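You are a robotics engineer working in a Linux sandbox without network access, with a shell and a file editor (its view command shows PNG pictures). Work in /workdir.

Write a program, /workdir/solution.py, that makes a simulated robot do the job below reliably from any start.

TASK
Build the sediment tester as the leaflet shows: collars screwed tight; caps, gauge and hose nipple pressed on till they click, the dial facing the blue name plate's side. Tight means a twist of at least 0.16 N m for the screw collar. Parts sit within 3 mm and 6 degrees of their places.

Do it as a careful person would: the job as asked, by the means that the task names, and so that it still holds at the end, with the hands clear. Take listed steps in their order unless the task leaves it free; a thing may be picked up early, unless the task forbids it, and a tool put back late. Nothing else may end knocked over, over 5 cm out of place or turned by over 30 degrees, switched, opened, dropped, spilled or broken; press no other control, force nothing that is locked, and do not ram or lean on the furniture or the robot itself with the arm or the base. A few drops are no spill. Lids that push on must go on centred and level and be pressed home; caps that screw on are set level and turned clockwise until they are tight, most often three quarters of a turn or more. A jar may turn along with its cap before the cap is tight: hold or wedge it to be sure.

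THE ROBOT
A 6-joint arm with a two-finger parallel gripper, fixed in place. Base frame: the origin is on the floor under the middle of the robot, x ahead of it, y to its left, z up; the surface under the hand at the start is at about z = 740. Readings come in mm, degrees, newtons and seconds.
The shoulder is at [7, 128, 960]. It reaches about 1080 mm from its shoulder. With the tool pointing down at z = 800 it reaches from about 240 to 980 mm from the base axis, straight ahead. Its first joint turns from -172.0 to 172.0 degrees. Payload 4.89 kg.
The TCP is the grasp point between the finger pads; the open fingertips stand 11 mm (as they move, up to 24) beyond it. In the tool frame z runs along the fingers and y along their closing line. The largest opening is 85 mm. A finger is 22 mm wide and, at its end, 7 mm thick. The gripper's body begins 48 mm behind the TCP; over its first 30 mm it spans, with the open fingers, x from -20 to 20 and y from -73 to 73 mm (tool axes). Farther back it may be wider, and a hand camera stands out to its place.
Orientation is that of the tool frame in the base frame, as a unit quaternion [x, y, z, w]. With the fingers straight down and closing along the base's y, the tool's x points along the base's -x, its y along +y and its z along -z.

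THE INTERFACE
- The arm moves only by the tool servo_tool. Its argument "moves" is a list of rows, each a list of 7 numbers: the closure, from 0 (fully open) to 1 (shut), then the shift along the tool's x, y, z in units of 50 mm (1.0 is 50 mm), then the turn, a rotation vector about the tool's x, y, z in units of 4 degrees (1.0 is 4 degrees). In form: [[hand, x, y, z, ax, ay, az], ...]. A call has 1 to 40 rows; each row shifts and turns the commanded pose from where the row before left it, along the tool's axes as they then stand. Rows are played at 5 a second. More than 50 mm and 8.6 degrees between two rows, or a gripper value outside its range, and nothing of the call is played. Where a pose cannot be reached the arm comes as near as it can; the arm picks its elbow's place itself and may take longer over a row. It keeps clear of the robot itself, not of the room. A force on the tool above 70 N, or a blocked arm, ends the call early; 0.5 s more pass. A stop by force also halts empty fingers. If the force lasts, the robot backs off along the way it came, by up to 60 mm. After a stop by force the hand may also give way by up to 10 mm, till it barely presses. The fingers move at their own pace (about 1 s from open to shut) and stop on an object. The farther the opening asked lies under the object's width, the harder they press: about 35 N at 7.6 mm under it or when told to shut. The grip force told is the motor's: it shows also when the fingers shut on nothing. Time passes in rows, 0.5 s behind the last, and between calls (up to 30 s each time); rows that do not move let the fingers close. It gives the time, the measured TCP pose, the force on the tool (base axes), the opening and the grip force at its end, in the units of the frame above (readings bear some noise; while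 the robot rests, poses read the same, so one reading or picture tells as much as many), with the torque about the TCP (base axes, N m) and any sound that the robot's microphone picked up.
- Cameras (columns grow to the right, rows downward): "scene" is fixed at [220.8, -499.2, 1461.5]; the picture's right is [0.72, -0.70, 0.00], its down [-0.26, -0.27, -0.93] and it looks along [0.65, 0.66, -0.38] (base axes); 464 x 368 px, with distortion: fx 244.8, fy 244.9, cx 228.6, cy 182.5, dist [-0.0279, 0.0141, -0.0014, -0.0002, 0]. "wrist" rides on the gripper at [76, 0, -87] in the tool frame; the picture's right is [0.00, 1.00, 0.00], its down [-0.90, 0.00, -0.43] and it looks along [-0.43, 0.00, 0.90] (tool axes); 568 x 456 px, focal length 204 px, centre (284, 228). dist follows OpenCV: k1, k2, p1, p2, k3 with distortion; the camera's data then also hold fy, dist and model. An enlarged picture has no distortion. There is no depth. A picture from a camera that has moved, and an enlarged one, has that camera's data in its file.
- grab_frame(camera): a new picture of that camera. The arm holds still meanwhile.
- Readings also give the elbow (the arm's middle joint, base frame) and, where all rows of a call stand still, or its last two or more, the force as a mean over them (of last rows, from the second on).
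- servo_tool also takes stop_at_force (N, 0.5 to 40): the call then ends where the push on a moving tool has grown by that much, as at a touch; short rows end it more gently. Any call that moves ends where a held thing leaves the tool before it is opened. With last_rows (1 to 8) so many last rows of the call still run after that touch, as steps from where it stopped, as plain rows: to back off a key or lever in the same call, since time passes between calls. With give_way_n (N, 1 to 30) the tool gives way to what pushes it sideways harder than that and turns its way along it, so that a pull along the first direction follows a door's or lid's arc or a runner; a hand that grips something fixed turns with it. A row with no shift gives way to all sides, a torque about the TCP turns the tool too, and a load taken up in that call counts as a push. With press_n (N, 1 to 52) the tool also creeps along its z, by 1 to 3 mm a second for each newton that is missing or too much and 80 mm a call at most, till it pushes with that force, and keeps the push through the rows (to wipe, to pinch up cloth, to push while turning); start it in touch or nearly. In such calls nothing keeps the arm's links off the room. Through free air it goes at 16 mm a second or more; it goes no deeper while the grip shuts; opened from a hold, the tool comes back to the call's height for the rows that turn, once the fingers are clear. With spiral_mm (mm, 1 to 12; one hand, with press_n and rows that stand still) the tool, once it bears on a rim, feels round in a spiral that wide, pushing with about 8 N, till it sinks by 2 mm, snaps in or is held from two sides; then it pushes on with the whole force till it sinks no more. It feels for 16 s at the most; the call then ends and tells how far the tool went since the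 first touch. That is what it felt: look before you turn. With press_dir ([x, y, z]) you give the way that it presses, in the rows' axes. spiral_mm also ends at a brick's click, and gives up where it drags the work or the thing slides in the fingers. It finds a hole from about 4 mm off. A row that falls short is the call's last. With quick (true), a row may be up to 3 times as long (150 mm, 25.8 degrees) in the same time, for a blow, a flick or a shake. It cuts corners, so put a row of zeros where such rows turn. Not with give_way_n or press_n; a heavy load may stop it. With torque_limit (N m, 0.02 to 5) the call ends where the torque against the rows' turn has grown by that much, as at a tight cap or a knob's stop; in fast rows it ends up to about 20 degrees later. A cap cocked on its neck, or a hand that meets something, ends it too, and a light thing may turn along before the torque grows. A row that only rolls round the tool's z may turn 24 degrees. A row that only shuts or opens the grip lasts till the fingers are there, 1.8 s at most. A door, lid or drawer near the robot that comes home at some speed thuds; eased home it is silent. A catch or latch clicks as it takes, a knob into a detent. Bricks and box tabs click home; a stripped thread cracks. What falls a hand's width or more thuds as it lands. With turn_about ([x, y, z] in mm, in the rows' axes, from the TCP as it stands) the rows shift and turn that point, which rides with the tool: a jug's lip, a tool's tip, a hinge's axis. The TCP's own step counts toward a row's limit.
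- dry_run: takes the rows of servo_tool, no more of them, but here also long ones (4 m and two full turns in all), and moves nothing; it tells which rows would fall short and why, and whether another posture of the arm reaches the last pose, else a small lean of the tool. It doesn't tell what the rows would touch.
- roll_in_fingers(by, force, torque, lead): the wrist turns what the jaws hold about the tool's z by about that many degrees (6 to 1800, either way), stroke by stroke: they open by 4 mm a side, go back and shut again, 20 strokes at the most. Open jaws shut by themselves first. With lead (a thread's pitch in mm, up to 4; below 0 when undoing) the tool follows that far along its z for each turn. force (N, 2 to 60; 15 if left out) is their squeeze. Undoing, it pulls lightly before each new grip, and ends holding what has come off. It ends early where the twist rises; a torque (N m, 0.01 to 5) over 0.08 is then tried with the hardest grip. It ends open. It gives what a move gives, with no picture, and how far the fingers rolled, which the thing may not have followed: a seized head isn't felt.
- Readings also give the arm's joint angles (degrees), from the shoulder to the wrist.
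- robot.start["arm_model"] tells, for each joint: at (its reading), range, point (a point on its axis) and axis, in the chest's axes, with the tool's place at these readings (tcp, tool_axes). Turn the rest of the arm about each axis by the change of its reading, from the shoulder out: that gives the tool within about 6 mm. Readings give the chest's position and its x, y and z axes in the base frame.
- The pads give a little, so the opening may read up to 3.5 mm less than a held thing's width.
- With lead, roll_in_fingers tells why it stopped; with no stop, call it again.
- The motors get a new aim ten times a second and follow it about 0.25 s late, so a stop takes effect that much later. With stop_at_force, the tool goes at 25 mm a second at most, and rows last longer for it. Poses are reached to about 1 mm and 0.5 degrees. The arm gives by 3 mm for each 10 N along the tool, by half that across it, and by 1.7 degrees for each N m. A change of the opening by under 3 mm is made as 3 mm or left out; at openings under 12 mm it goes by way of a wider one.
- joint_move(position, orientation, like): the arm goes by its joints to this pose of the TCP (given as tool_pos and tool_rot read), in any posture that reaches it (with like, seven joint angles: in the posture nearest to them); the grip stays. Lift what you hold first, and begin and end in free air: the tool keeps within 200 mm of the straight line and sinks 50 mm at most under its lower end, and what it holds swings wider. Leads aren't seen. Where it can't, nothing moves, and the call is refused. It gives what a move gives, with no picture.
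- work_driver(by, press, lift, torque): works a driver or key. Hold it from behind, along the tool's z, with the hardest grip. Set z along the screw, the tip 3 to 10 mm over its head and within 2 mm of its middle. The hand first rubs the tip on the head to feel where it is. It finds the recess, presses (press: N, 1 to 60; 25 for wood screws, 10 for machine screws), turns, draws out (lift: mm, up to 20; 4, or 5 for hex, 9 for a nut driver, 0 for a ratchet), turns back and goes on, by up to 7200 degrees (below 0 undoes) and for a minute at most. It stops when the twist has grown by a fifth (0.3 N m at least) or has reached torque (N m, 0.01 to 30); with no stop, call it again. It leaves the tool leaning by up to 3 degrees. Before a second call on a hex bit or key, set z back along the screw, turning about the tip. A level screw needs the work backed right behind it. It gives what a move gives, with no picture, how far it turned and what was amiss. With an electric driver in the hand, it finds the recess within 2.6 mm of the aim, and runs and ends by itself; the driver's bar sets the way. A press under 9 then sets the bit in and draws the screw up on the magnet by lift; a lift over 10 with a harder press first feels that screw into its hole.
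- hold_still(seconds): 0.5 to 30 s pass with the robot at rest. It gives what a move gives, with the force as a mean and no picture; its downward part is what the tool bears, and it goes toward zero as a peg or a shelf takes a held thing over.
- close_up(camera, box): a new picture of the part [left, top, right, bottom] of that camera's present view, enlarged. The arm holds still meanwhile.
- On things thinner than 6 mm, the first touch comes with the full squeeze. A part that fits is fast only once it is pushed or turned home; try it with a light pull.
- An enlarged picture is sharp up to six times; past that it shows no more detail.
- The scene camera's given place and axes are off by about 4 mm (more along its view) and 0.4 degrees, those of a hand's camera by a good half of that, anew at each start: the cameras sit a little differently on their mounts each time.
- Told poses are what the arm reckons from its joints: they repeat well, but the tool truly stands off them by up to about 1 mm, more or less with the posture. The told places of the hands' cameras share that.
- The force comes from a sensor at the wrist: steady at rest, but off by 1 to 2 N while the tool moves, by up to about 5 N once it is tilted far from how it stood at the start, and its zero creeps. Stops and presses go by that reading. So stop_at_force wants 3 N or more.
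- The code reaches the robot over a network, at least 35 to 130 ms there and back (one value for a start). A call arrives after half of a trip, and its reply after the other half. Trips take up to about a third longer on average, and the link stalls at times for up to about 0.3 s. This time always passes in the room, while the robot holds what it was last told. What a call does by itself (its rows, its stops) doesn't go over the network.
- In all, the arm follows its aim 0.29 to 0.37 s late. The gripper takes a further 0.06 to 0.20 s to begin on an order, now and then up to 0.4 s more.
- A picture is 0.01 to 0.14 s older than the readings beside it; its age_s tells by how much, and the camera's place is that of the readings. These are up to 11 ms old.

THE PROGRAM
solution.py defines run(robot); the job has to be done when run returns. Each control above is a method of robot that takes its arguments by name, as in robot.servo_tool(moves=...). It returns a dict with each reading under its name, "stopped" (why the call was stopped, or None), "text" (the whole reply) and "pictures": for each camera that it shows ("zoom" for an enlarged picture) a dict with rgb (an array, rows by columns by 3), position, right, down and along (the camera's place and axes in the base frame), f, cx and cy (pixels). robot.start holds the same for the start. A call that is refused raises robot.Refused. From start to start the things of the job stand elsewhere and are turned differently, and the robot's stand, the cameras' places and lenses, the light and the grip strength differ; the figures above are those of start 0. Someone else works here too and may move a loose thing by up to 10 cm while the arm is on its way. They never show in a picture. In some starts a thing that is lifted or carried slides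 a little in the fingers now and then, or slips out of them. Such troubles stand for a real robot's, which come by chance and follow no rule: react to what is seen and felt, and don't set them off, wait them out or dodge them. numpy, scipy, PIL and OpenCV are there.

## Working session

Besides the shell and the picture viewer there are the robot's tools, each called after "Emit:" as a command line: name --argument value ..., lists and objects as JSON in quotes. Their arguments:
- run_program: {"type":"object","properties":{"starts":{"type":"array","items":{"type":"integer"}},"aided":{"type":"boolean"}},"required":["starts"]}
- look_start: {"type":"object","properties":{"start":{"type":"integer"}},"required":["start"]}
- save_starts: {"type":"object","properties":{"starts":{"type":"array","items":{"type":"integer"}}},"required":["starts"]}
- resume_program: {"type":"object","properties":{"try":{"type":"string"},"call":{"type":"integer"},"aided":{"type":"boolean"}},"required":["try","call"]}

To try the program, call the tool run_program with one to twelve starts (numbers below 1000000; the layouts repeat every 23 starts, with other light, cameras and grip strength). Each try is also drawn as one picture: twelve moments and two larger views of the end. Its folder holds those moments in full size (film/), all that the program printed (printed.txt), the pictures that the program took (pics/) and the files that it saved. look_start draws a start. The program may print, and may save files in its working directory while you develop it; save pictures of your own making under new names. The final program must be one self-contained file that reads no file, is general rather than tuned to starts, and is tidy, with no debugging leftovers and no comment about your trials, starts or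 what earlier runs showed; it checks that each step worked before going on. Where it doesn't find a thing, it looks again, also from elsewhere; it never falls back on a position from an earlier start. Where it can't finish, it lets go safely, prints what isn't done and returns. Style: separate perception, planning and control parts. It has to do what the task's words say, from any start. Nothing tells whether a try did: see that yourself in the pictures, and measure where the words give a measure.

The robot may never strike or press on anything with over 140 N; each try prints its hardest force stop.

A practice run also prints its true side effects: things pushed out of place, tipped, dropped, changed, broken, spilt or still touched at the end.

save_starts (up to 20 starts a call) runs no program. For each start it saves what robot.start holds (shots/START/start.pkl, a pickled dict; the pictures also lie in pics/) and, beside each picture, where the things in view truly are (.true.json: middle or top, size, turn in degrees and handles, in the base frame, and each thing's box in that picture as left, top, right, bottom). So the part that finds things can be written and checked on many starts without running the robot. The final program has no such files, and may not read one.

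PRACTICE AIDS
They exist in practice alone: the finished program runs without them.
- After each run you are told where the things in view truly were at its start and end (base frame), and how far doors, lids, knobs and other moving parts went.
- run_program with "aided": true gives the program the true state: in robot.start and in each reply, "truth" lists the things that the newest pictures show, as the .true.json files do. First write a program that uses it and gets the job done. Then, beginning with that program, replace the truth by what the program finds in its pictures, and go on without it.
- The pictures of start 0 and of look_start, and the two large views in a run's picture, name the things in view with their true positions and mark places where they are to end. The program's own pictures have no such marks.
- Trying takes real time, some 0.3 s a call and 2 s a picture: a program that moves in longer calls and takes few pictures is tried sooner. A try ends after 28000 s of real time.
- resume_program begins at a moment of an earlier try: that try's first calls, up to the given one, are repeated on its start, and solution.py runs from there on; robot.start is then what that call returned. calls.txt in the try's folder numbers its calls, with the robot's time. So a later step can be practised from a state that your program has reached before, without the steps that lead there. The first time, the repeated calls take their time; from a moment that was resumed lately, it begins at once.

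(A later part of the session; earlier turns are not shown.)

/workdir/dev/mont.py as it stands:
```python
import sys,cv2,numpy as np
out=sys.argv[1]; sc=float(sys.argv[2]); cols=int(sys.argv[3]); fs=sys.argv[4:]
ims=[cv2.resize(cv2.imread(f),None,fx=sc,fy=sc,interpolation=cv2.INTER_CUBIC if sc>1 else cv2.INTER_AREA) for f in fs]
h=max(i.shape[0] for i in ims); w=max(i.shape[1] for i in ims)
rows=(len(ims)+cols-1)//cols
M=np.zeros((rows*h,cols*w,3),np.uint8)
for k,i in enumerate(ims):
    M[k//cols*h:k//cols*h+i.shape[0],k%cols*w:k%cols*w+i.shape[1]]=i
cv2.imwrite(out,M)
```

View /tmp/m.png

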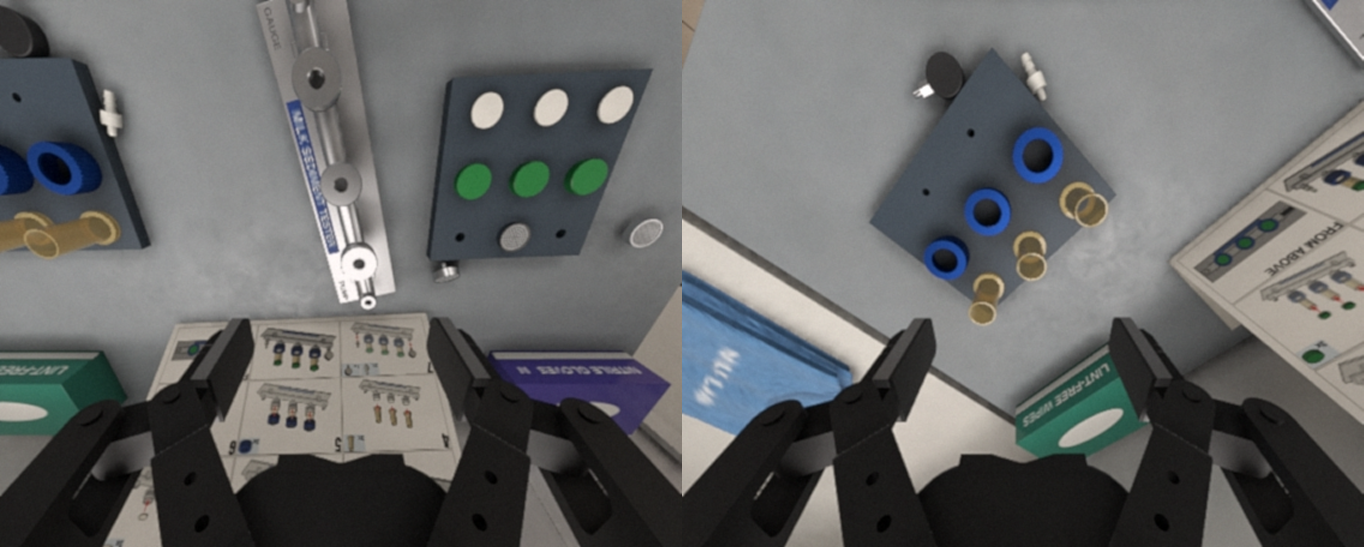

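View /workdir/runs/004_start0/film.png

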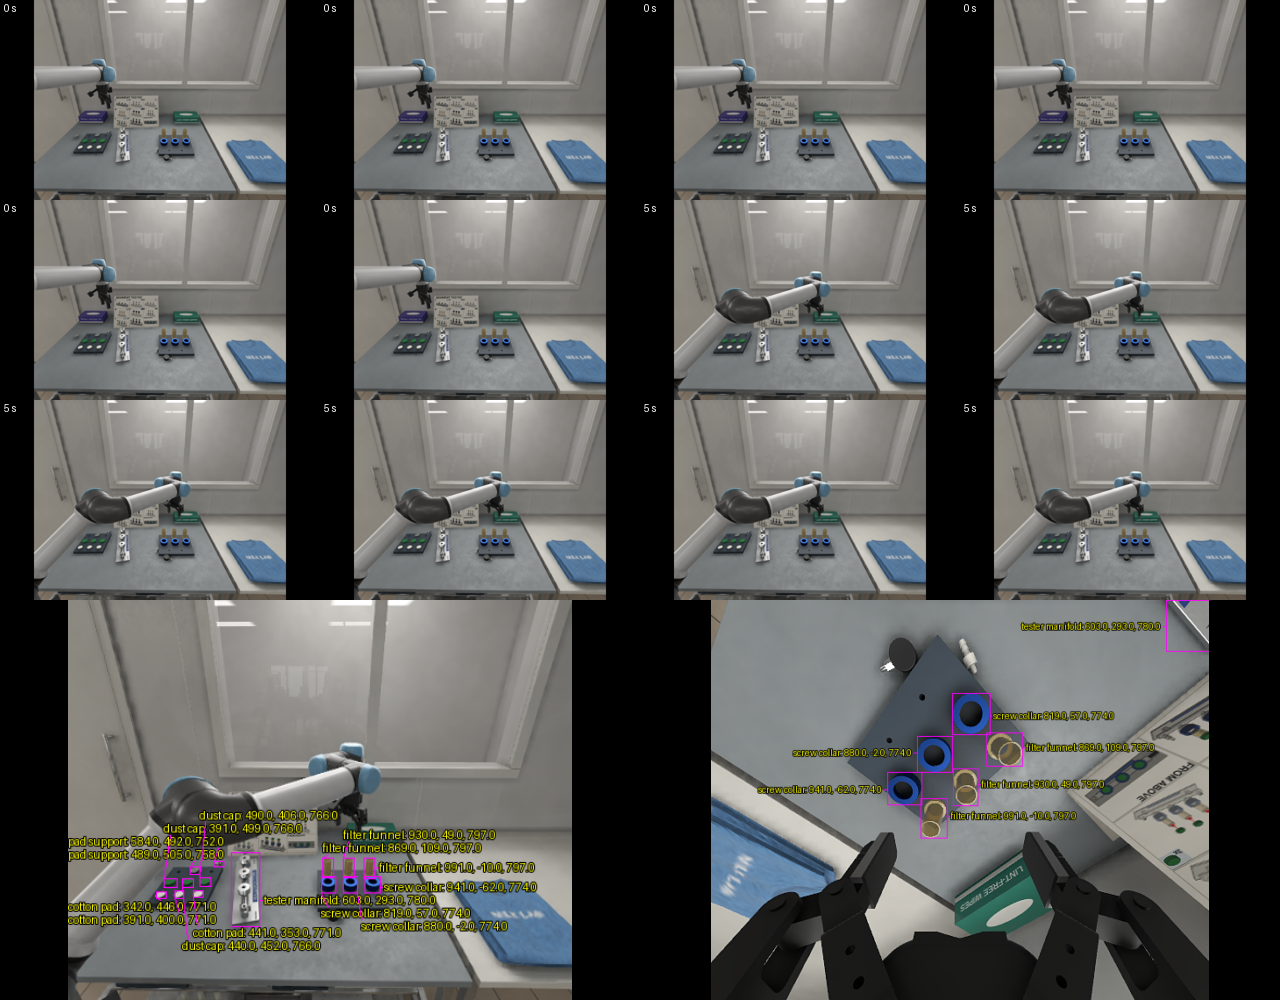

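```bash
cd /workdir; cat > dev/base.py <<'EOF'
import numpy as np, pickle, json
from scipy.spatial.transform import Rotation as Rot
def pose(r): return np.array(r['tool_pos'],float), Rot.from_quat(r['tool_rot']).as_matrix()
def Rz(a): return Rot.from_euler('z',a,degrees=True).as_matrix()
def Ry(a): return Rot.from_euler('y',a,degrees=True).as_matrix()
def Rx(a): return Rot.from_euler('x',a,degrees=True).as_matrix()
def down(yaw,pitch=0):
    return Rz(yaw)@np.diag([-1.,1,-1])@Ry(pitch)
CAM=np.array([76.,0,-87])
def proj(pic,P):
    d=np.asarray(P,float)-pic['position']
    z=d@pic['along']
    return np.stack([pic['cx']+pic['f']*(d@pic['right'])/z,pic['cy']+pic['f']*(d@pic['down'])/z],-1)
class A:
    def __init__(s,robot):
        s.r=robot; s.last=robot.start; s.g=0
    def show(s,tag=''):
        r=s.last
        print(tag,r['t'],r['tool_pos'],'F',r['wrist_force'],'T',r['wrist_torque'],'w',r['grip_width'],r['finger_force'],r['stopped'],[l for l in r['text'].split('\n') if l.split(':')[0] not in ('t','tool_pos','tool_rot','wrist_force','wrist_torque','grip_width','finger_force','joint angles','elbow',"joints allow a turn about the tool's z of",'chest position','chest axes')])
    def go(s,p,R,step=45,**k):
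        p=np.array(p,float)
        p0,R0=pose(s.last)
        rv=Rot.from_matrix(R0.T@R).as_rotvec()
        n=int(max(1,np.ceil(np.linalg.norm(p-p0)/step),np.ceil(np.degrees(np.linalg.norm(rv))/8)))
        rows=[]
        for i in range(n):
            Ri=R0@Rot.from_rotvec(rv*i/n).as_matrix()
            rows.append([s.g,*(Ri.T@(p-p0)/n/50),*(np.degrees(rv)/n/4)])
        for i in range(0,n,40):
            s.last=s.r.servo_tool(moves=rows[i:i+40],**k)
        s.show('go')
        return s.last
    def grip(s,g):
        s.g=g
        s.last=s.r.servo_tool(moves=[[g,0,0,0,0,0,0]]*2); s.show('grip %.3f'%g)
    def cam(s):
        p,R=pose(s.last)
        return dict(position=p+R@CAM,right=R@[0,1,0],down=R@[-.9008,0,-.4342],along=R@[-.4342,0,.9008],f=204.,cx=284.,cy=228.)
    def zoom(s,P,k):
        u,v=proj(s.cam(),P); w,h=284/k,228/k
        u=np.clip(u,w,568-w); v=np.clip(v,h,456-h)
        return s.r.close_up(camera='wrist',box=[float(u-w),float(v-h),float(u+w),float(v+h)])['pictures']['zoom']
def things(robot,name):
    return [np.array(t['centre']) for t in robot.start['truth'] if t['name']==name]
EOF
cat dev/base.py - > solution.py <<'EOF'
def run(robot):
    a=A(robot)
    caps=np.mean(things(robot,'dust cap'),0); col=np.mean(things(robot,'screw collar'),0); man=things(robot,'tester manifold')[0]
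    v=np.array([1,1,0])/2**.5
    p,R=pose(a.last)
    a.go([p[0],p[1],1080],R)
    for c,k in ((caps+v*40,1.5),(man,1.5),(col-v*60,1.5)):
        a.go([c[0]+0,c[1]+0,1080],down(45))
        a.zoom(c,k)
EOF
```

```text
(no output)
```

Emit:
run_program --starts '[0,1,2,3,4,5,6,7,8,9,10,11]' --aided true

```text
start 0: the program ran to its end; ended at 8 s after 7 calls; force stops 0; side effects: none; picture: runs/005_start0/film.png
truly, at the start (base frame, mm): tester manifold middle [603.0, 293.0, 780.0], turned 59.0 degrees; pad support middle [361.0, 628.0, 752.0], turned 85.0 degrees; cotton pad middle [342.0, 446.0, 771.0], turned -43.0 degrees; filter funnel middle [869.0, 109.0, 797.0], turned -44.0 degrees; pad support middle [489.0, 505.0, 758.0], turned -43.0 degrees; cotton pad middle [391.0, 400.0, 771.0], turned -43.0 degrees; filter funnel middle [930.0, 49.0, 797.0], turned -44.0 degrees; pad support middle [584.0, 492.0, 752.0], turned 77.0 degrees; cotton pad middle [441.0, 353.0, 771.0], turned -43.0 degrees; filter funnel middle [991.0, -10.0, 797.0], turned -44.0 degrees; screw collar middle [819.0, 57.0, 774.0], turned -44.0 degrees; dust cap middle [391.0, 499.0, 766.0], turned -43.0 degrees; screw collar middle [880.0, -2.0, 774.0], turned -44.0 degrees; dust cap middle [440.0, 452.0, 766.0], turned -43.0 degrees; screw collar middle [941.0, -62.0, 774.0], turned -44.0 degrees; dust cap middle [490.0, 406.0, 766.0], turned -43.0 degrees
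truly, at the end (base frame, mm): tester manifold middle [603.0, 293.0, 780.0], turned 59.0 degrees; pad support middle [361.0, 628.0, 752.0], turned 85.0 degrees; cotton pad middle [342.0, 446.0, 771.0], turned -43.0 degrees; filter funnel middle [869.0, 109.0, 797.0], turned -44.0 degrees; pad support middle [489.0, 505.0, 758.0], turned -43.0 degrees; cotton pad middle [391.0, 400.0, 771.0], turned -43.0 degrees; filter funnel middle [930.0, 49.0, 797.0], turned -44.0 degrees; pad support middle [584.0, 492.0, 752.0], turned 77.0 degrees; cotton pad middle [441.0, 353.0, 771.0], turned -43.0 degrees; filter funnel middle [991.0, -10.0, 797.0], turned -44.0 degrees; screw collar middle [819.0, 57.0, 774.0], turned -44.0 degrees; dust cap middle [391.0, 499.0, 766.0], turned -43.0 degrees; screw collar middle [880.0, -2.0, 774.0], turned -44.0 degrees; dust cap middle [440.0, 452.0, 766.0], turned -43.0 degrees; screw collar middle [941.0, -62.0, 774.0], turned -44.0 degrees; dust cap middle [490.0, 406.0, 766.0], turned -43.0 degrees
go 0.9 [537.7, 343.2, 1080.1] F [0.5, 0.1, 0.3] T [-0.03, 0.09, 0.0] w 85.2 0.1 None []
go 2.9 [468.2, 480.6, 1079.7] F [-0.7, -0.6, 0.2] T [0.09, -0.09, 0.0] w 85.2 0.1 None []
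go 5.0 [603.6, 293.2, 1079.8] F [0.2, -0.5, -0.7] T [0.05, 0.05, 0.01] w 85.2 0.2 None []
go 7.8 [836.3, -44.8, 1079.1] F [0.5, -0.1, 0.0] T [0.01, 0.08, 0.01] w 85.2 0.0 None []

start 1: the program ran to its end; ended at 9 s after 7 calls; force stops 0; side effects: none; picture: runs/005_start1/film.png
truly, at the start (base frame, mm): tester manifold middle [728.0, 233.0, 780.0], turned -135.0 degrees; pad support middle [514.0, 658.0, 752.0], turned 3.0 degrees; cotton pad middle [327.0, 507.0, 771.0], turned -46.0 degrees; filter funnel middle [924.0, 146.0, 797.0], turned -45.0 degrees; pad support middle [539.0, 569.0, 752.0], turned 41.0 degrees; cotton pad middle [374.0, 459.0, 771.0], turned -46.0 degrees; filter funnel middle [984.0, 86.0, 797.0], turned -45.0 degrees; pad support middle [572.0, 467.0, 752.0], turned -117.0 degrees; cotton pad middle [422.0, 410.0, 771.0], turned -46.0 degrees; filter funnel middle [1044.0, 26.0, 797.0], turned -45.0 degrees; screw collar middle [873.0, 95.0, 774.0], turned -45.0 degrees; dust cap middle [378.0, 558.0, 766.0], turned -46.0 degrees; screw collar middle [933.0, 35.0, 774.0], turned -45.0 degrees; dust cap middle [426.0, 509.0, 766.0], turned -46.0 degrees; screw collar middle [993.0, -25.0, 774.0], turned -45.0 degrees; dust cap middle [473.0, 461.0, 766.0], turned -46.0 degrees
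truly, at the end (base frame, mm): tester manifold middle [728.0, 233.0, 780.0], turned -135.0 degrees; pad support middle [514.0, 658.0, 752.0], turned 3.0 degrees; cotton pad middle [327.0, 507.0, 771.0], turned -46.0 degrees; filter funnel middle [924.0, 146.0, 797.0], turned -45.0 degrees; pad support middle [539.0, 569.0, 752.0], turned 41.0 degrees; cotton pad middle [374.0, 459.0, 771.0], turned -46.0 degrees; filter funnel middle [984.0, 86.0, 797.0], turned -45.0 degrees; pad support middle [572.0, 467.0, 752.0], turned -117.0 degrees; cotton pad middle [422.0, 410.0, 771.0], turned -46.0 degrees; filter funnel middle [1044.0, 26.0, 797.0], turned -45.0 degrees; screw collar middle [873.0, 95.0, 774.0], turned -45.0 degrees; dust cap middle [378.0, 558.0, 766.0], turned -46.0 degrees; screw collar middle [933.0, 35.0, 774.0], turned -45.0 degrees; dust cap middle [426.0, 509.0, 766.0], turned -46.0 degrees; screw collar middle [993.0, -25.0, 774.0], turned -45.0 degrees; dust cap middle [473.0, 461.0, 766.0], turned -46.0 degrees
go 0.9 [199.5, 440.7, 1080.2] F [0.2, 0.3, -0.6] T [-0.04, 0.03, -0.01] w 85.2 0.1 None []
go 3.0 [454.5, 537.6, 1079.7] F [0.1, -0.2, -0.4] T [0.02, 0.0, -0.01] w 85.2 0.2 None []
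go 6.6 [727.5, 233.8, 1080.5] F [-0.2, 0.4, -0.3] T [-0.07, -0.03, 0.0] w 85.2 0.1 None []
go 8.9 [891.7, -6.2, 1081.3] F [0.4, 0.6, 0.5] T [-0.09, 0.05, 0.0] w 85.2 0.2 None []

start 2: the program ran to its end; ended at 10 s after 7 calls; force stops 0; side effects: none; picture: runs/005_start2/film.png
truly, at the start (base frame, mm): tester manifold middle [559.0, 346.0, 780.0], turned 57.0 degrees; pad support middle [353.0, 721.0, 752.0], turned 79.0 degrees; cotton pad middle [259.0, 533.0, 771.0], turned -49.0 degrees; filter funnel middle [818.0, 182.0, 797.0], turned -45.0 degrees; pad support middle [412.0, 575.0, 758.0], turned -49.0 degrees; cotton pad middle [303.0, 481.0, 771.0], turned -49.0 degrees; filter funnel middle [878.0, 122.0, 797.0], turned -45.0 degrees; pad support middle [509.0, 555.0, 752.0], turned 73.0 degrees; cotton pad middle [347.0, 430.0, 771.0], turned -49.0 degrees; filter funnel middle [938.0, 62.0, 797.0], turned -45.0 degrees; screw collar middle [767.0, 131.0, 774.0], turned -45.0 degrees; dust cap middle [314.0, 580.0, 766.0], turned -49.0 degrees; screw collar middle [827.0, 71.0, 774.0], turned -45.0 degrees; dust cap middle [358.0, 528.0, 766.0], turned -49.0 degrees; screw collar middle [887.0, 11.0, 774.0], turned -45.0 degrees; dust cap middle [402.0, 477.0, 766.0], turned -49.0 degrees
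truly, at the end (base frame, mm): tester manifold middle [559.0, 346.0, 780.0], turned 57.0 degrees; pad support middle [353.0, 721.0, 752.0], turned 79.0 degrees; cotton pad middle [259.0, 533.0, 771.0], turned -49.0 degrees; filter funnel middle [818.0, 182.0, 797.0], turned -45.0 degrees; pad support middle [412.0, 575.0, 758.0], turned -49.0 degrees; cotton pad middle [303.0, 481.0, 771.0], turned -49.0 degrees; filter funnel middle [878.0, 122.0, 797.0], turned -45.0 degrees; pad support middle [509.0, 555.0, 752.0], turned 73.0 degrees; cotton pad middle [347.0, 430.0, 771.0], turned -49.0 degrees; filter funnel middle [938.0, 62.0, 797.0], turned -45.0 degrees; screw collar middle [767.0, 131.0, 774.0], turned -45.0 degrees; dust cap middle [314.0, 580.0, 766.0], turned -49.0 degrees; screw collar middle [827.0, 71.0, 774.0], turned -45.0 degrees; dust cap middle [358.0, 528.0, 766.0], turned -49.0 degrees; screw collar middle [887.0, 11.0, 774.0], turned -45.0 degrees; dust cap middle [402.0, 477.0, 766.0], turned -49.0 degrees
go 0.8 [455.2, -71.0, 1080.6] F [-0.2, -0.5, -0.5] T [0.07, -0.02, -0.01] w 85.1 0.0 None []
go 4.7 [387.4, 557.4, 1081.3] F [0.1, 0.1, 0.1] T [-0.01, 0.01, -0.01] w 85.1 0.0 None []
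go 6.9 [559.7, 345.3, 1080.6] F [0.0, 0.3, -0.5] T [-0.06, -0.01, -0.01] w 85.1 0.1 None []
go 9.5 [784.1, 28.7, 1080.1] F [0.3, -0.4, 0.4] T [0.04, 0.03, 0.0] w 85.1 0.1 None []

start 3: the program ran to its end; ended at 9 s after 7 calls; force stops 0; side effects: none; picture: runs/005_start3/film.png
truly, at the start (base frame, mm): tester manifold middle [732.0, 296.0, 780.0], turned -109.0 degrees; pad support middle [421.0, 741.0, 752.0], turned -179.0 degrees; cotton pad middle [377.0, 561.0, 771.0], turned -45.0 degrees; filter funnel middle [924.0, 217.0, 797.0], turned -45.0 degrees; pad support middle [527.0, 615.0, 758.0], turned -45.0 degrees; cotton pad middle [425.0, 513.0, 771.0], turned -45.0 degrees; filter funnel middle [984.0, 157.0, 797.0], turned -45.0 degrees; pad support middle [575.0, 567.0, 758.0], turned -45.0 degrees; cotton pad middle [473.0, 465.0, 771.0], turned -45.0 degrees; filter funnel middle [1044.0, 97.0, 797.0], turned -45.0 degrees; screw collar middle [873.0, 166.0, 774.0], turned -45.0 degrees; dust cap middle [428.0, 612.0, 766.0], turned -45.0 degrees; screw collar middle [933.0, 106.0, 774.0], turned -45.0 degrees; dust cap middle [476.0, 564.0, 766.0], turned -45.0 degrees; screw collar middle [993.0, 46.0, 774.0], turned -45.0 degrees; dust cap middle [524.0, 516.0, 766.0], turned -45.0 degrees
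truly, at the end (base frame, mm): tester manifold middle [732.0, 296.0, 780.0], turned -109.0 degrees; filter funnel middle [924.0, 217.0, 797.0], turned -45.0 degrees; filter funnel middle [984.0, 157.0, 797.0], turned -45.0 degrees; pad support middle [575.0, 567.0, 758.0], turned -45.0 degrees; filter funnel middle [1044.0, 97.0, 797.0], turned -45.0 degrees; screw collar middle [873.0, 166.0, 774.0], turned -45.0 degrees; screw collar middle [933.0, 106.0, 774.0], turned -45.0 degrees; screw collar middle [993.0, 46.0, 774.0], turned -45.0 degrees; dust cap middle [524.0, 516.0, 766.0], turned -45.0 degrees; vacuum gauge middle [725.0, 68.0, 749.0], turned -104.0 degrees; hose nipple middle [874.0, -38.0, 749.0], turned -99.0 degrees; funnel board middle [933.0, 106.0, 750.0], turned -45.0 degrees
go 1.6 [452.6, 363.5, 1079.9] F [-0.1, -1.1, -1.2] T [0.17, -0.01, -0.03] w 85.0 0.1 None []
go 3.7 [503.5, 592.2, 1079.2] F [0.8, -0.9, 0.2] T [0.12, 0.11, 0.01] w 85.0 0.0 None []
go 6.3 [731.4, 295.6, 1081.1] F [0.0, -0.5, -0.2] T [0.06, 0.01, -0.01] w 85.0 0.1 None []
go 8.5 [889.8, 63.0, 1082.4] F [-0.3, -0.2, -0.4] T [0.0, -0.03, 0.0] w 85.0 0.0 None []

start 4: the program ran to its end; ended at 9 s after 7 calls; force stops 0; side effects: none; picture: runs/005_start4/film.png
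truly, at the start (base frame, mm): tester manifold middle [685.0, 211.0, 780.0], turned 0.0 degrees; pad support middle [509.0, 581.0, 752.0], turned 70.0 degrees; cotton pad middle [350.0, 382.0, 771.0], turned -33.0 degrees; filter funnel middle [955.0, 17.0, 797.0], turned -55.0 degrees; pad support middle [486.0, 465.0, 758.0], turned -33.0 degrees; cotton pad middle [407.0, 345.0, 771.0], turned -33.0 degrees; filter funnel middle [1004.0, -52.0, 797.0], turned -55.0 degrees; pad support middle [568.0, 479.0, 752.0], turned 113.0 degrees; cotton pad middle [464.0, 308.0, 771.0], turned -33.0 degrees; filter funnel middle [1054.0, -121.0, 797.0], turned -55.0 degrees; screw collar middle [896.0, -24.0, 774.0], turned -55.0 degrees; dust cap middle [389.0, 442.0, 766.0], turned -33.0 degrees; screw collar middle [946.0, -94.0, 774.0], turned -55.0 degrees; dust cap middle [446.0, 405.0, 766.0], turned -33.0 degrees; screw collar middle [995.0, -163.0, 774.0], turned -55.0 degrees; dust cap middle [504.0, 368.0, 766.0], turned -33.0 degrees
truly, at the end (base frame, mm): tester manifold middle [685.0, 211.0, 780.0], turned 0.0 degrees; pad support middle [509.0, 581.0, 752.0], turned 70.0 degrees; cotton pad middle [350.0, 382.0, 771.0], turned -33.0 degrees; filter funnel middle [955.0, 17.0, 797.0], turned -55.0 degrees; pad support middle [486.0, 465.0, 758.0], turned -33.0 degrees; cotton pad middle [407.0, 345.0, 771.0], turned -33.0 degrees; filter funnel middle [1004.0, -52.0, 797.0], turned -55.0 degrees; pad support middle [568.0, 479.0, 752.0], turned 113.0 degrees; cotton pad middle [464.0, 308.0, 771.0], turned -33.0 degrees; filter funnel middle [1054.0, -121.0, 797.0], turned -55.0 degrees; screw collar middle [896.0, -24.0, 774.0], turned -55.0 degrees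; dust cap middle [389.0, 442.0, 766.0], turned -33.0 degrees; screw collar middle [946.0, -94.0, 774.0], turned -55.0 degrees; dust cap middle [446.0, 405.0, 766.0], turned -33.0 degrees; screw collar middle [995.0, -163.0, 774.0], turned -55.0 degrees; dust cap middle [504.0, 368.0, 766.0], turned -33.0 degrees
go 1.1 [545.7, 126.0, 1080.7] F [0.0, 0.2, -0.3] T [-0.03, 0.0, -0.01] w 85.0 0.0 None []
go 3.5 [474.5, 433.9, 1079.2] F [0.0, -0.4, -0.2] T [0.04, 0.02, 0.01] w 85.0 0.0 None []
go 5.8 [685.4, 210.4, 1079.1] F [-0.3, -0.4, 0.2] T [0.05, -0.04, 0.0] w 85.0 0.0 None []
go 8.8 [895.7, -123.2, 1079.6] F [-0.4, -0.2, 0.2] T [0.02, -0.02, 0.0] w 85.0 0.0 None ['out of reach, approached as far as the arm can: row 10 (row 10: joint 3 at its end (1 is at the shoulder); short by 15.0 mm and 0.0 degrees)']

start 5: the program ran to its end; ended at 11 s after 7 calls; force stops 0; side effects: none; picture: runs/005_start5/film.png
truly, at the start (base frame, mm): tester manifold middle [698.0, 360.0, 780.0], turned -130.0 degrees; pad support middle [359.0, 762.0, 752.0], turned 103.0 degrees; cotton pad middle [339.0, 598.0, 771.0], turned -45.0 degrees; filter funnel middle [884.0, 264.0, 797.0], turned -44.0 degrees; pad support middle [489.0, 652.0, 758.0], turned -45.0 degrees; cotton pad middle [387.0, 550.0, 771.0], turned -45.0 degrees; filter funnel middle [945.0, 204.0, 797.0], turned -44.0 degrees; pad support middle [590.0, 633.0, 752.0], turned -63.0 degrees; cotton pad middle [436.0, 502.0, 771.0], turned -45.0 degrees; filter funnel middle [1006.0, 145.0, 797.0], turned -44.0 degrees; screw collar middle [834.0, 212.0, 774.0], turned -44.0 degrees; dust cap middle [390.0, 649.0, 766.0], turned -45.0 degrees; screw collar middle [895.0, 153.0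, 774.0], turned -44.0 degrees; dust cap middle [438.0, 601.0, 766.0], turned -45.0 degrees; screw collar middle [956.0, 94.0, 774.0], turned -44.0 degrees; dust cap middle [486.0, 553.0, 766.0], turned -45.0 degrees
truly, at the end (base frame, mm): tester manifold middle [698.0, 360.0, 780.0], turned -130.0 degrees; pad support middle [359.0, 762.0, 752.0], turned 103.0 degrees; cotton pad middle [339.0, 598.0, 771.0], turned -45.0 degrees; filter funnel middle [884.0, 264.0, 797.0], turned -44.0 degrees; pad support middle [489.0, 652.0, 758.0], turned -45.0 degrees; cotton pad middle [387.0, 550.0, 771.0], turned -45.0 degrees; filter funnel middle [945.0, 204.0, 797.0], turned -44.0 degrees; pad support middle [590.0, 633.0, 752.0], turned -63.0 degrees; cotton pad middle [436.0, 502.0, 771.0], turned -45.0 degrees; filter funnel middle [1006.0, 145.0, 797.0], turned -44.0 degrees; screw collar middle [834.0, 212.0, 774.0], turned -44.0 degrees; dust cap middle [390.0, 649.0, 766.0], turned -45.0 degrees; screw collar middle [895.0, 153.0, 774.0], turned -44.0 degrees; dust cap middle [438.0, 601.0, 766.0], turned -45.0 degrees; screw collar middle [956.0, 94.0, 774.0], turned -44.0 degrees; dust cap middle [486.0, 553.0, 766.0], turned -45.0 degrees
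go 1.2 [535.2, 165.6, 1079.9] F [0.4, 0.4, 0.1] T [-0.05, 0.07, 0.0] w 85.2 0.0 None []
go 5.1 [466.9, 628.6, 1079.8] F [0.5, -1.3, -0.1] T [0.16, 0.08, 0.01] w 85.2 0.0 None []
go 8.6 [698.3, 361.9, 1080.0] F [0.3, 0.4, -0.6] T [-0.06, 0.06, 0.0] w 85.2 0.1 None []
go 11.0 [852.1, 109.7, 1079.4] F [0.0, 0.4, -0.2] T [-0.08, 0.04, -0.01] w 85.2 0.1 None []

start 6: the program ran to its end; ended at 12 s after 7 calls; force stops 0; side effects: none; picture: runs/005_start6/film.png
truly, at the start (base frame, mm): tester manifold middle [656.0, 372.0, 780.0], turned 31.0 degrees; pad support middle [538.0, 696.0, 752.0], turned 15.0 degrees; cotton pad middle [359.0, 572.0, 771.0], turned -52.0 degrees; filter funnel middle [997.0, 182.0, 797.0], turned -66.0 degrees; pad support middle [515.0, 606.0, 758.0], turned -52.0 degrees; cotton pad middle [400.0, 518.0, 771.0], turned -52.0 degrees; filter funnel middle [1032.0, 104.0, 797.0], turned -66.0 degrees; pad support middle [593.0, 503.0, 752.0], turned 56.0 degrees; cotton pad middle [442.0, 465.0, 771.0], turned -52.0 degrees; filter funnel middle [1067.0, 27.0, 797.0], turned -66.0 degrees; screw collar middle [931.0, 152.0, 774.0], turned -66.0 degrees; dust cap middle [416.0, 616.0, 766.0], turned -52.0 degrees; screw collar middle [967.0, 75.0, 774.0], turned -66.0 degrees; dust cap middle [458.0, 562.0, 766.0], turned -52.0 degrees; screw collar middle [1002.0, -3.0, 774.0], turned -66.0 degrees; dust cap middle [499.0, 508.0, 766.0], turned -52.0 degrees
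truly, at the end (base frame, mm): tester manifold middle [656.0, 372.0, 780.0], turned 31.0 degrees; pad support middle [538.0, 696.0, 752.0], turned 15.0 degrees; cotton pad middle [359.0, 572.0, 771.0], turned -52.0 degrees; filter funnel middle [997.0, 182.0, 797.0], turned -66.0 degrees; pad support middle [515.0, 606.0, 758.0], turned -52.0 degrees; cotton pad middle [400.0, 518.0, 771.0], turned -52.0 degrees; filter funnel middle [1032.0, 104.0, 797.0], turned -66.0 degrees; pad support middle [593.0, 503.0, 752.0], turned 56.0 degrees; cotton pad middle [442.0, 465.0, 771.0], turned -52.0 degrees; filter funnel middle [1067.0, 27.0, 797.0], turned -66.0 degrees; screw collar middle [931.0, 152.0, 774.0], turned -66.0 degrees; dust cap middle [416.0, 616.0, 766.0], turned -52.0 degrees; screw collar middle [967.0, 75.0, 774.0], turned -66.0 degrees; dust cap middle [458.0, 562.0, 766.0], turned -52.0 degrees; screw collar middle [1002.0, -3.0, 774.0], turned -66.0 degrees; dust cap middle [499.0, 508.0, 766.0], turned -52.0 degrees
go 0.9 [554.9, -80.7, 1080.0] F [0.3, 0.0, 0.6] T [0.0, 0.05, 0.03] w 85.1 0.1 None []
go 5.7 [486.8, 589.8, 1080.1] F [-0.2, 0.2, 0.1] T [-0.01, -0.03, 0.01] w 85.1 0.1 None []
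go 8.4 [657.2, 372.6, 1080.3] F [-0.3, -0.3, 0.0] T [0.03, -0.06, 0.01] w 85.1 0.0 None []
go 11.6 [903.3, 58.5, 1079.5] F [-0.3, 0.1, 0.4] T [-0.01, -0.03, 0.01] w 85.1 0.0 None ['out of reach, approached as far as the arm can: row 10 (row 10: joint 3 at its end (1 is at the shoulder); short by 33.0 mm and 0.0 degrees)']

start 7: the program ran to its end; ended at 9 s after 7 calls; force stops 0; side effects: none; picture: runs/005_start7/film.png
truly, at the start (base frame, mm): tester manifold middle [710.0, 360.0, 780.0], turned -36.0 degrees; pad support middle [445.0, 727.0, 752.0], turned -5.0 degrees; cotton pad middle [323.0, 506.0, 771.0], turned -39.0 degrees; filter funnel middle [936.0, 121.0, 797.0], turned -65.0 degrees; pad support middle [466.0, 576.0, 758.0], turned -39.0 degrees; cotton pad middle [376.0, 464.0, 771.0], turned -39.0 degrees; filter funnel middle [972.0, 44.0, 797.0], turned -65.0 degrees; pad support middle [519.0, 534.0, 758.0], turned -39.0 degrees; cotton pad middle [429.0, 421.0, 771.0], turned -39.0 degrees; filter funnel middle [1008.0, -33.0, 797.0], turned -65.0 degrees; screw collar middle [871.0, 91.0, 774.0], turned -65.0 degrees; dust cap middle [368.0, 563.0, 766.0], turned -39.0 degrees; screw collar middle [907.0, 14.0, 774.0], turned -65.0 degrees; dust cap middle [421.0, 520.0, 766.0], turned -39.0 degrees; screw collar middle [943.0, -63.0, 774.0], turned -65.0 degrees; dust cap middle [474.0, 478.0, 766.0], turned -39.0 degrees
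truly, at the end (base frame, mm): tester manifold middle [710.0, 360.0, 780.0], turned -36.0 degrees; pad support middle [445.0, 727.0, 752.0], turned -5.0 degrees; cotton pad middle [323.0, 506.0, 771.0], turned -39.0 degrees; filter funnel middle [936.0, 121.0, 797.0], turned -65.0 degrees; pad support middle [466.0, 576.0, 758.0], turned -39.0 degrees; cotton pad middle [376.0, 464.0, 771.0], turned -39.0 degrees; filter funnel middle [972.0, 44.0, 797.0], turned -65.0 degrees; pad support middle [519.0, 534.0, 758.0], turned -39.0 degrees; cotton pad middle [429.0, 421.0, 771.0], turned -39.0 degrees; filter funnel middle [1008.0, -33.0, 797.0], turned -65.0 degrees; screw collar middle [871.0, 91.0, 774.0], turned -65.0 degrees; dust cap middle [368.0, 563.0, 766.0], turned -39.0 degrees; screw collar middle [907.0, 14.0, 774.0], turned -65.0 degrees; dust cap middle [421.0, 520.0, 766.0], turned -39.0 degrees; screw collar middle [943.0, -63.0, 774.0], turned -65.0 degrees; dust cap middle [474.0, 478.0, 766.0], turned -39.0 degrees
go 0.9 [486.1, 194.9, 1080.0] F [0.0, -0.2, -0.2] T [0.04, -0.01, 0.02] w 85.3 0.0 None []
go 3.4 [449.3, 549.0, 1080.0] F [-0.2, -0.5, 0.7] T [0.1, -0.01, 0.02] w 85.3 0.0 None []
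go 5.8 [709.5, 359.5, 1080.2] F [0.1, -0.1, 0.2] T [0.02, 0.01, 0.01] w 85.3 0.1 None []
go 8.6 [865.0, -28.8, 1080.5] F [-0.2, -0.1, 1.0] T [0.01, -0.01, 0.01] w 85.3 0.1 None []

start 8: the program ran to its end; ended at 10 s after 7 calls; force stops 0; side effects: none; picture: runs/005_start8/film.png
truly, at the start (base frame, mm): tester manifold middle [688.0, 338.0, 780.0], turned 103.0 degrees; pad support middle [513.0, 726.0, 752.0], turned 169.0 degrees; cotton pad middle [336.0, 579.0, 771.0], turned -53.0 degrees; filter funnel middle [915.0, 218.0, 797.0], turned -42.0 degrees; pad support middle [493.0, 610.0, 758.0], turned -53.0 degrees; cotton pad middle [377.0, 524.0, 771.0], turned -53.0 degrees; filter funnel middle [979.0, 162.0, 797.0], turned -42.0 degrees; pad support middle [533.0, 555.0, 758.0], turned -53.0 degrees; cotton pad middle [417.0, 469.0, 771.0], turned -53.0 degrees; filter funnel middle [1043.0, 106.0, 797.0], turned -42.0 degrees; screw collar middle [868.0, 164.0, 774.0], turned -42.0 degrees; dust cap middle [394.0, 622.0, 766.0], turned -53.0 degrees; screw collar middle [931.0, 108.0, 774.0], turned -42.0 degrees; dust cap middle [435.0, 567.0, 766.0], turned -53.0 degrees; screw collar middle [995.0, 52.0, 774.0], turned -42.0 degrees; dust cap middle [475.0, 512.0, 766.0], turned -53.0 degrees
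truly, at the end (base frame, mm): tester manifold middle [688.0, 338.0, 780.0], turned 103.0 degrees; pad support middle [513.0, 726.0, 752.0], turned 169.0 degrees; cotton pad middle [336.0, 579.0, 771.0], turned -53.0 degrees; filter funnel middle [915.0, 218.0, 797.0], turned -42.0 degrees; pad support middle [493.0, 610.0, 758.0], turned -53.0 degrees; cotton pad middle [377.0, 524.0, 771.0], turned -53.0 degrees; filter funnel middle [979.0, 162.0, 797.0], turned -42.0 degrees; pad support middle [533.0, 555.0, 758.0], turned -53.0 degrees; cotton pad middle [417.0, 469.0, 771.0], turned -53.0 degrees; filter funnel middle [1043.0, 106.0, 797.0], turned -42.0 degrees; screw collar middle [868.0, 164.0, 774.0], turned -42.0 degrees; dust cap middle [394.0, 622.0, 766.0], turned -53.0 degrees; screw collar middle [931.0, 108.0, 774.0], turned -42.0 degrees; dust cap middle [435.0, 567.0, 766.0], turned -53.0 degrees; screw collar middle [995.0, 52.0, 774.0], turned -42.0 degrees; dust cap middle [475.0, 512.0, 766.0], turned -53.0 degrees
go 1.1 [514.8, 221.6, 1080.4] F [-0.2, 0.1, -0.2] T [-0.02, -0.03, -0.01] w 85.2 0.0 None []
go 3.6 [462.6, 596.3, 1078.6] F [-0.2, 0.7, -0.1] T [-0.08, -0.05, 0.0] w 85.2 0.0 None []
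go 6.9 [688.4, 337.8, 1081.0] F [0.1, 0.3, 0.1] T [-0.04, 0.02, 0.01] w 85.2 0.1 None []
go 10.2 [889.3, 64.5, 1080.1] F [0.2, 0.6, 0.0] T [-0.08, 0.02, 0.0] w 85.2 0.0 None []

start 9: the program ran to its end; ended at 11 s after 7 calls; force stops 0; side effects: none; picture: runs/005_start9/film.png
truly, at the start (base frame, mm): tester manifold middle [711.0, 318.0, 780.0], turned 31.0 degrees; pad support middle [421.0, 660.0, 752.0], turned 109.0 degrees; cotton pad middle [402.0, 450.0, 771.0], turned -40.0 degrees; filter funnel middle [952.0, 176.0, 797.0], turned -49.0 degrees; pad support middle [578.0, 563.0, 752.0], turned 149.0 degrees; cotton pad middle [454.0, 406.0, 771.0], turned -40.0 degrees; filter funnel middle [1007.0, 112.0, 797.0], turned -49.0 degrees; pad support middle [599.0, 471.0, 758.0], turned -40.0 degrees; cotton pad middle [506.0, 362.0, 771.0], turned -40.0 degrees; filter funnel middle [1063.0, 48.0, 797.0], turned -49.0 degrees; screw collar middle [897.0, 129.0, 774.0], turned -49.0 degrees; dust cap middle [449.0, 505.0, 766.0], turned -40.0 degrees; screw collar middle [953.0, 65.0, 774.0], turned -49.0 degrees; dust cap middle [500.0, 461.0, 766.0], turned -40.0 degrees; screw collar middle [1008.0, 1.0, 774.0], turned -49.0 degrees; dust cap middle [552.0, 416.0, 766.0], turned -40.0 degrees
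truly, at the end (base frame, mm): tester manifold middle [711.0, 318.0, 780.0], turned 31.0 degrees; pad support middle [421.0, 660.0, 752.0], turned 109.0 degrees; cotton pad middle [402.0, 450.0, 771.0], turned -40.0 degrees; filter funnel middle [952.0, 176.0, 797.0], turned -49.0 degrees; pad support middle [578.0, 563.0, 752.0], turned 149.0 degrees; cotton pad middle [454.0, 406.0, 771.0], turned -40.0 degrees; filter funnel middle [1007.0, 112.0, 797.0], turned -49.0 degrees; pad support middle [599.0, 471.0, 758.0], turned -40.0 degrees; cotton pad middle [506.0, 362.0, 771.0], turned -40.0 degrees; filter funnel middle [1063.0, 48.0, 797.0], turned -49.0 degrees; screw collar middle [897.0, 129.0, 774.0], turned -49.0 degrees; dust cap middle [449.0, 505.0, 766.0], turned -40.0 degrees; screw collar middle [953.0, 65.0, 774.0], turned -49.0 degrees; dust cap middle [500.0, 461.0, 766.0], turned -40.0 degrees; screw collar middle [1008.0, 1.0, 774.0], turned -49.0 degrees; dust cap middle [552.0, 416.0, 766.0], turned -40.0 degrees
go 0.9 [557.9, -204.4, 1080.3] F [-0.4, -0.3, 0.6] T [0.04, -0.06, 0.04] w 85.2 0.1 None []
go 5.7 [529.3, 488.3, 1079.3] F [-0.2, -0.2, 0.2] T [0.04, -0.03, 0.02] w 85.2 0.1 None []
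go 8.7 [710.9, 319.2, 1080.0] F [-0.1, 0.1, 0.3] T [-0.04, -0.02, 0.02] w 85.2 0.1 None []
go 11.2 [904.8, 29.7, 1080.2] F [-0.1, 0.2, 0.0] T [-0.04, -0.01, 0.01] w 85.2 0.0 None ['out of reach, approached as far as the arm can: row 8 (row 8: joint 3 at its end (1 is at the shoulder); short by 9.0 mm and 0.0 degrees)']

start 10: the program ran to its end; ended at 8 s after 7 calls; force stops 0; side effects: none; picture: runs/005_start10/film.png
truly, at the start (base frame, mm): tester manifold middle [667.0, 380.0, 780.0], turned 139.0 degrees; pad support middle [401.0, 706.0, 752.0], turned -164.0 degrees; cotton pad middle [263.0, 561.0, 771.0], turned -45.0 degrees; filter funnel middle [827.0, 197.0, 797.0], turned -40.0 degrees; pad support middle [413.0, 616.0, 758.0], turned -45.0 degrees; cotton pad middle [311.0, 513.0, 771.0], turned -45.0 degrees; filter funnel middle [892.0, 142.0, 797.0], turned -40.0 degrees; pad support middle [461.0, 568.0, 758.0], turned -45.0 degrees; cotton pad middle [360.0, 465.0, 771.0], turned -45.0 degrees; filter funnel middle [956.0, 87.0, 797.0], turned -40.0 degrees; screw collar middle [780.0, 142.0, 774.0], turned -40.0 degrees; dust cap middle [314.0, 612.0, 766.0], turned -45.0 degrees; screw collar middle [845.0, 87.0, 774.0], turned -40.0 degrees; dust cap middle [362.0, 564.0, 766.0], turned -45.0 degrees; screw collar middle [910.0, 32.0, 774.0], turned -40.0 degrees; dust cap middle [410.0, 517.0, 766.0], turned -45.0 degrees
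truly, at the end (base frame, mm): tester manifold middle [667.0, 380.0, 780.0], turned 139.0 degrees; filter funnel middle [827.0, 197.0, 797.0], turned -40.0 degrees; pad support middle [413.0, 616.0, 758.0], turned -45.0 degrees; filter funnel middle [892.0, 142.0, 797.0], turned -40.0 degrees; pad support middle [461.0, 568.0, 758.0], turned -45.0 degrees; filter funnel middle [956.0, 87.0, 797.0], turned -40.0 degrees; screw collar middle [780.0, 142.0, 774.0], turned -40.0 degrees; screw collar middle [845.0, 87.0, 774.0], turned -40.0 degrees; dust cap middle [362.0, 564.0, 766.0], turned -45.0 degrees; screw collar middle [910.0, 32.0, 774.0], turned -40.0 degrees; dust cap middle [410.0, 517.0, 766.0], turned -45.0 degrees; vacuum gauge middle [749.0, -7.0, 749.0], turned -164.0 degrees; hose nipple middle [651.0, 85.0, 749.0], turned 96.0 degrees; funnel board middle [845.0, 87.0, 750.0], turned -40.0 degrees
go 1.0 [239.6, 574.5, 1080.1] F [0.0, 0.6, 0.0] T [-0.08, 0.01, -0.01] w 85.3 0.1 None []
go 2.9 [390.7, 592.7, 1079.6] F [-0.1, -0.1, 0.1] T [0.0, -0.01, 0.0] w 85.3 0.1 None []
go 5.4 [666.5, 379.3, 1078.4] F [-0.5, 0.8, 0.0] T [-0.12, -0.06, 0.0] w 85.3 0.0 None []
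go 7.9 [803.5, 45.4, 1079.5] F [0.8, 0.3, 0.0] T [-0.05, 0.11, 0.0] w 85.3 0.2 None []

start 11: the program ran to its end; ended at 12 s after 7 calls; force stops 0; side effects: none; picture: runs/005_start11/film.png
truly, at the start (base frame, mm): tester manifold middle [661.0, 226.0, 780.0], turned 14.0 degrees; pad support middle [441.0, 637.0, 752.0], turned 20.0 degrees; cotton pad middle [338.0, 497.0, 771.0], turned -58.0 degrees; filter funnel middle [917.0, 87.0, 797.0], turned -41.0 degrees; pad support middle [496.0, 516.0, 758.0], turned -58.0 degrees; cotton pad middle [374.0, 439.0, 771.0], turned -58.0 degrees; filter funnel middle [982.0, 32.0, 797.0], turned -41.0 degrees; pad support middle [532.0, 458.0, 758.0], turned -58.0 degrees; cotton pad middle [410.0, 382.0, 771.0], turned -58.0 degrees; filter funnel middle [1046.0, -24.0, 797.0], turned -41.0 degrees; screw collar middle [870.0, 33.0, 774.0], turned -41.0 degrees; dust cap middle [399.0, 535.0, 766.0], turned -58.0 degrees; screw collar middle [934.0, -23.0, 774.0], turned -41.0 degrees; dust cap middle [435.0, 477.0, 766.0], turned -58.0 degrees; screw collar middle [999.0, -78.0, 774.0], turned -41.0 degrees; dust cap middle [471.0, 420.0, 766.0], turned -58.0 degrees
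truly, at the end (base frame, mm): tester manifold middle [661.0, 226.0, 780.0], turned 14.0 degrees; pad support middle [441.0, 637.0, 752.0], turned 20.0 degrees; cotton pad middle [338.0, 497.0, 771.0], turned -58.0 degrees; filter funnel middle [917.0, 87.0, 797.0], turned -41.0 degrees; pad support middle [496.0, 516.0, 758.0], turned -58.0 degrees; cotton pad middle [374.0, 439.0, 771.0], turned -58.0 degrees; filter funnel middle [982.0, 32.0, 797.0], turned -41.0 degrees; pad support middle [532.0, 458.0, 758.0], turned -58.0 degrees; cotton pad middle [410.0, 382.0, 771.0], turned -58.0 degrees; filter funnel middle [1046.0, -24.0, 797.0], turned -41.0 degrees; screw collar middle [870.0, 33.0, 774.0], turned -41.0 degrees; dust cap middle [399.0, 535.0, 766.0], turned -58.0 degrees; screw collar middle [934.0, -23.0, 774.0], turned -41.0 degrees; dust cap middle [435.0, 477.0, 766.0], turned -58.0 degrees; screw collar middle [999.0, -78.0, 774.0], turned -41.0 degrees; dust cap middle [471.0, 420.0, 766.0], turned -58.0 degrees
go 1.1 [479.0, -90.3, 1080.4] F [0.2, -0.2, -0.2] T [0.03, 0.04, 0.0] w 85.3 0.0 None []
go 5.5 [464.5, 504.9, 1080.1] F [-0.8, 0.1, -0.1] T [-0.01, -0.1, 0.01] w 85.3 0.1 None []
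go 8.7 [660.3, 227.7, 1079.4] F [-0.9, -0.2, -0.1] T [0.02, -0.11, 0.0] w 85.3 0.0 None []
go 11.4 [891.9, -64.9, 1078.6] F [-0.3, -0.3, 0.4] T [0.03, -0.02, 0.0] w 85.3 0.1 None []
```

```bash
cd /workdir; python3 dev/mont.py /tmp/m.png 0.7 4 $(for i in 0 1 2 3 4 5 6 7 8 9 10 11; do echo runs/005_start$i/pics/007_zoom.png; done)
```

```text
[ WARN:0@0.007] global loadsave.cpp:275 findDecoder imread_('runs/005_start0/pics/007_zoom.png'): can't open/read file: check file path/integrity
Traceback (most recent call last):
  File "/workdir/dev/mont.py", line 3, in <module>
    ims=[cv2.resize(cv2.imread(f),None,fx=sc,fy=sc,interpolation=cv2.INTER_CUBIC if sc>1 else cv2.INTER_AREA) for f in fs]
         ~~~~~~~~~~^^^^^^^^^^^^^^^^^^^^^^^^^^^^^^^^^^^^^^^^^^^^^^^^^^^^^^^^^^^^^^^^^^^^^^^^^^^^^^^^^^^^^^^^^^
cv2.error: OpenCV(4.12.0) /io/opencv/modules/imgproc/src/resize.cpp:4208: error: (-215:Assertion failed) !ssize.empty() in function 'resize'
```

View /tmp/m.png

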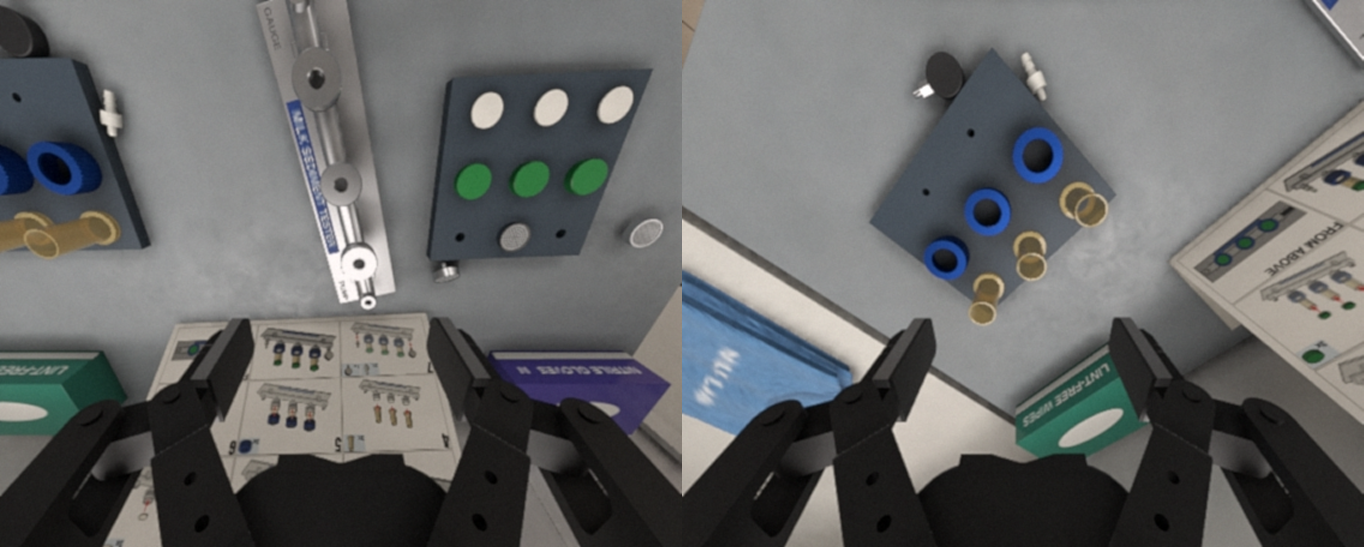

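```bash
cd /workdir; ls runs/005_start0/pics runs/005_start0; cat runs/005_start0/calls.txt; python3 dev/mont.py /tmp/m.png 0.7 4 $(for i in 0 1 2 3 4 5 6 7 8 9 10 11; do ls runs/005_start$i/pics/*_zoom.png | tail -1; done)
```

```text
runs/005_start0:
calls.txt
film
film.png
pics
printed.txt
solution.py

runs/005_start0/pics:
000_scene.json
000_scene.png
000_wrist.json
000_wrist.png
003_zoom.json
003_zoom.png
005_zoom.json
005_zoom.png
008_zoom.json
008_zoom.png
1 0.9 s servo_tool
2 2.9 s servo_tool
3 3.0 s close_up
4 5.0 s servo_tool
5 5.0 s close_up
6 7.8 s servo_tool
7 7.9 s close_up
```

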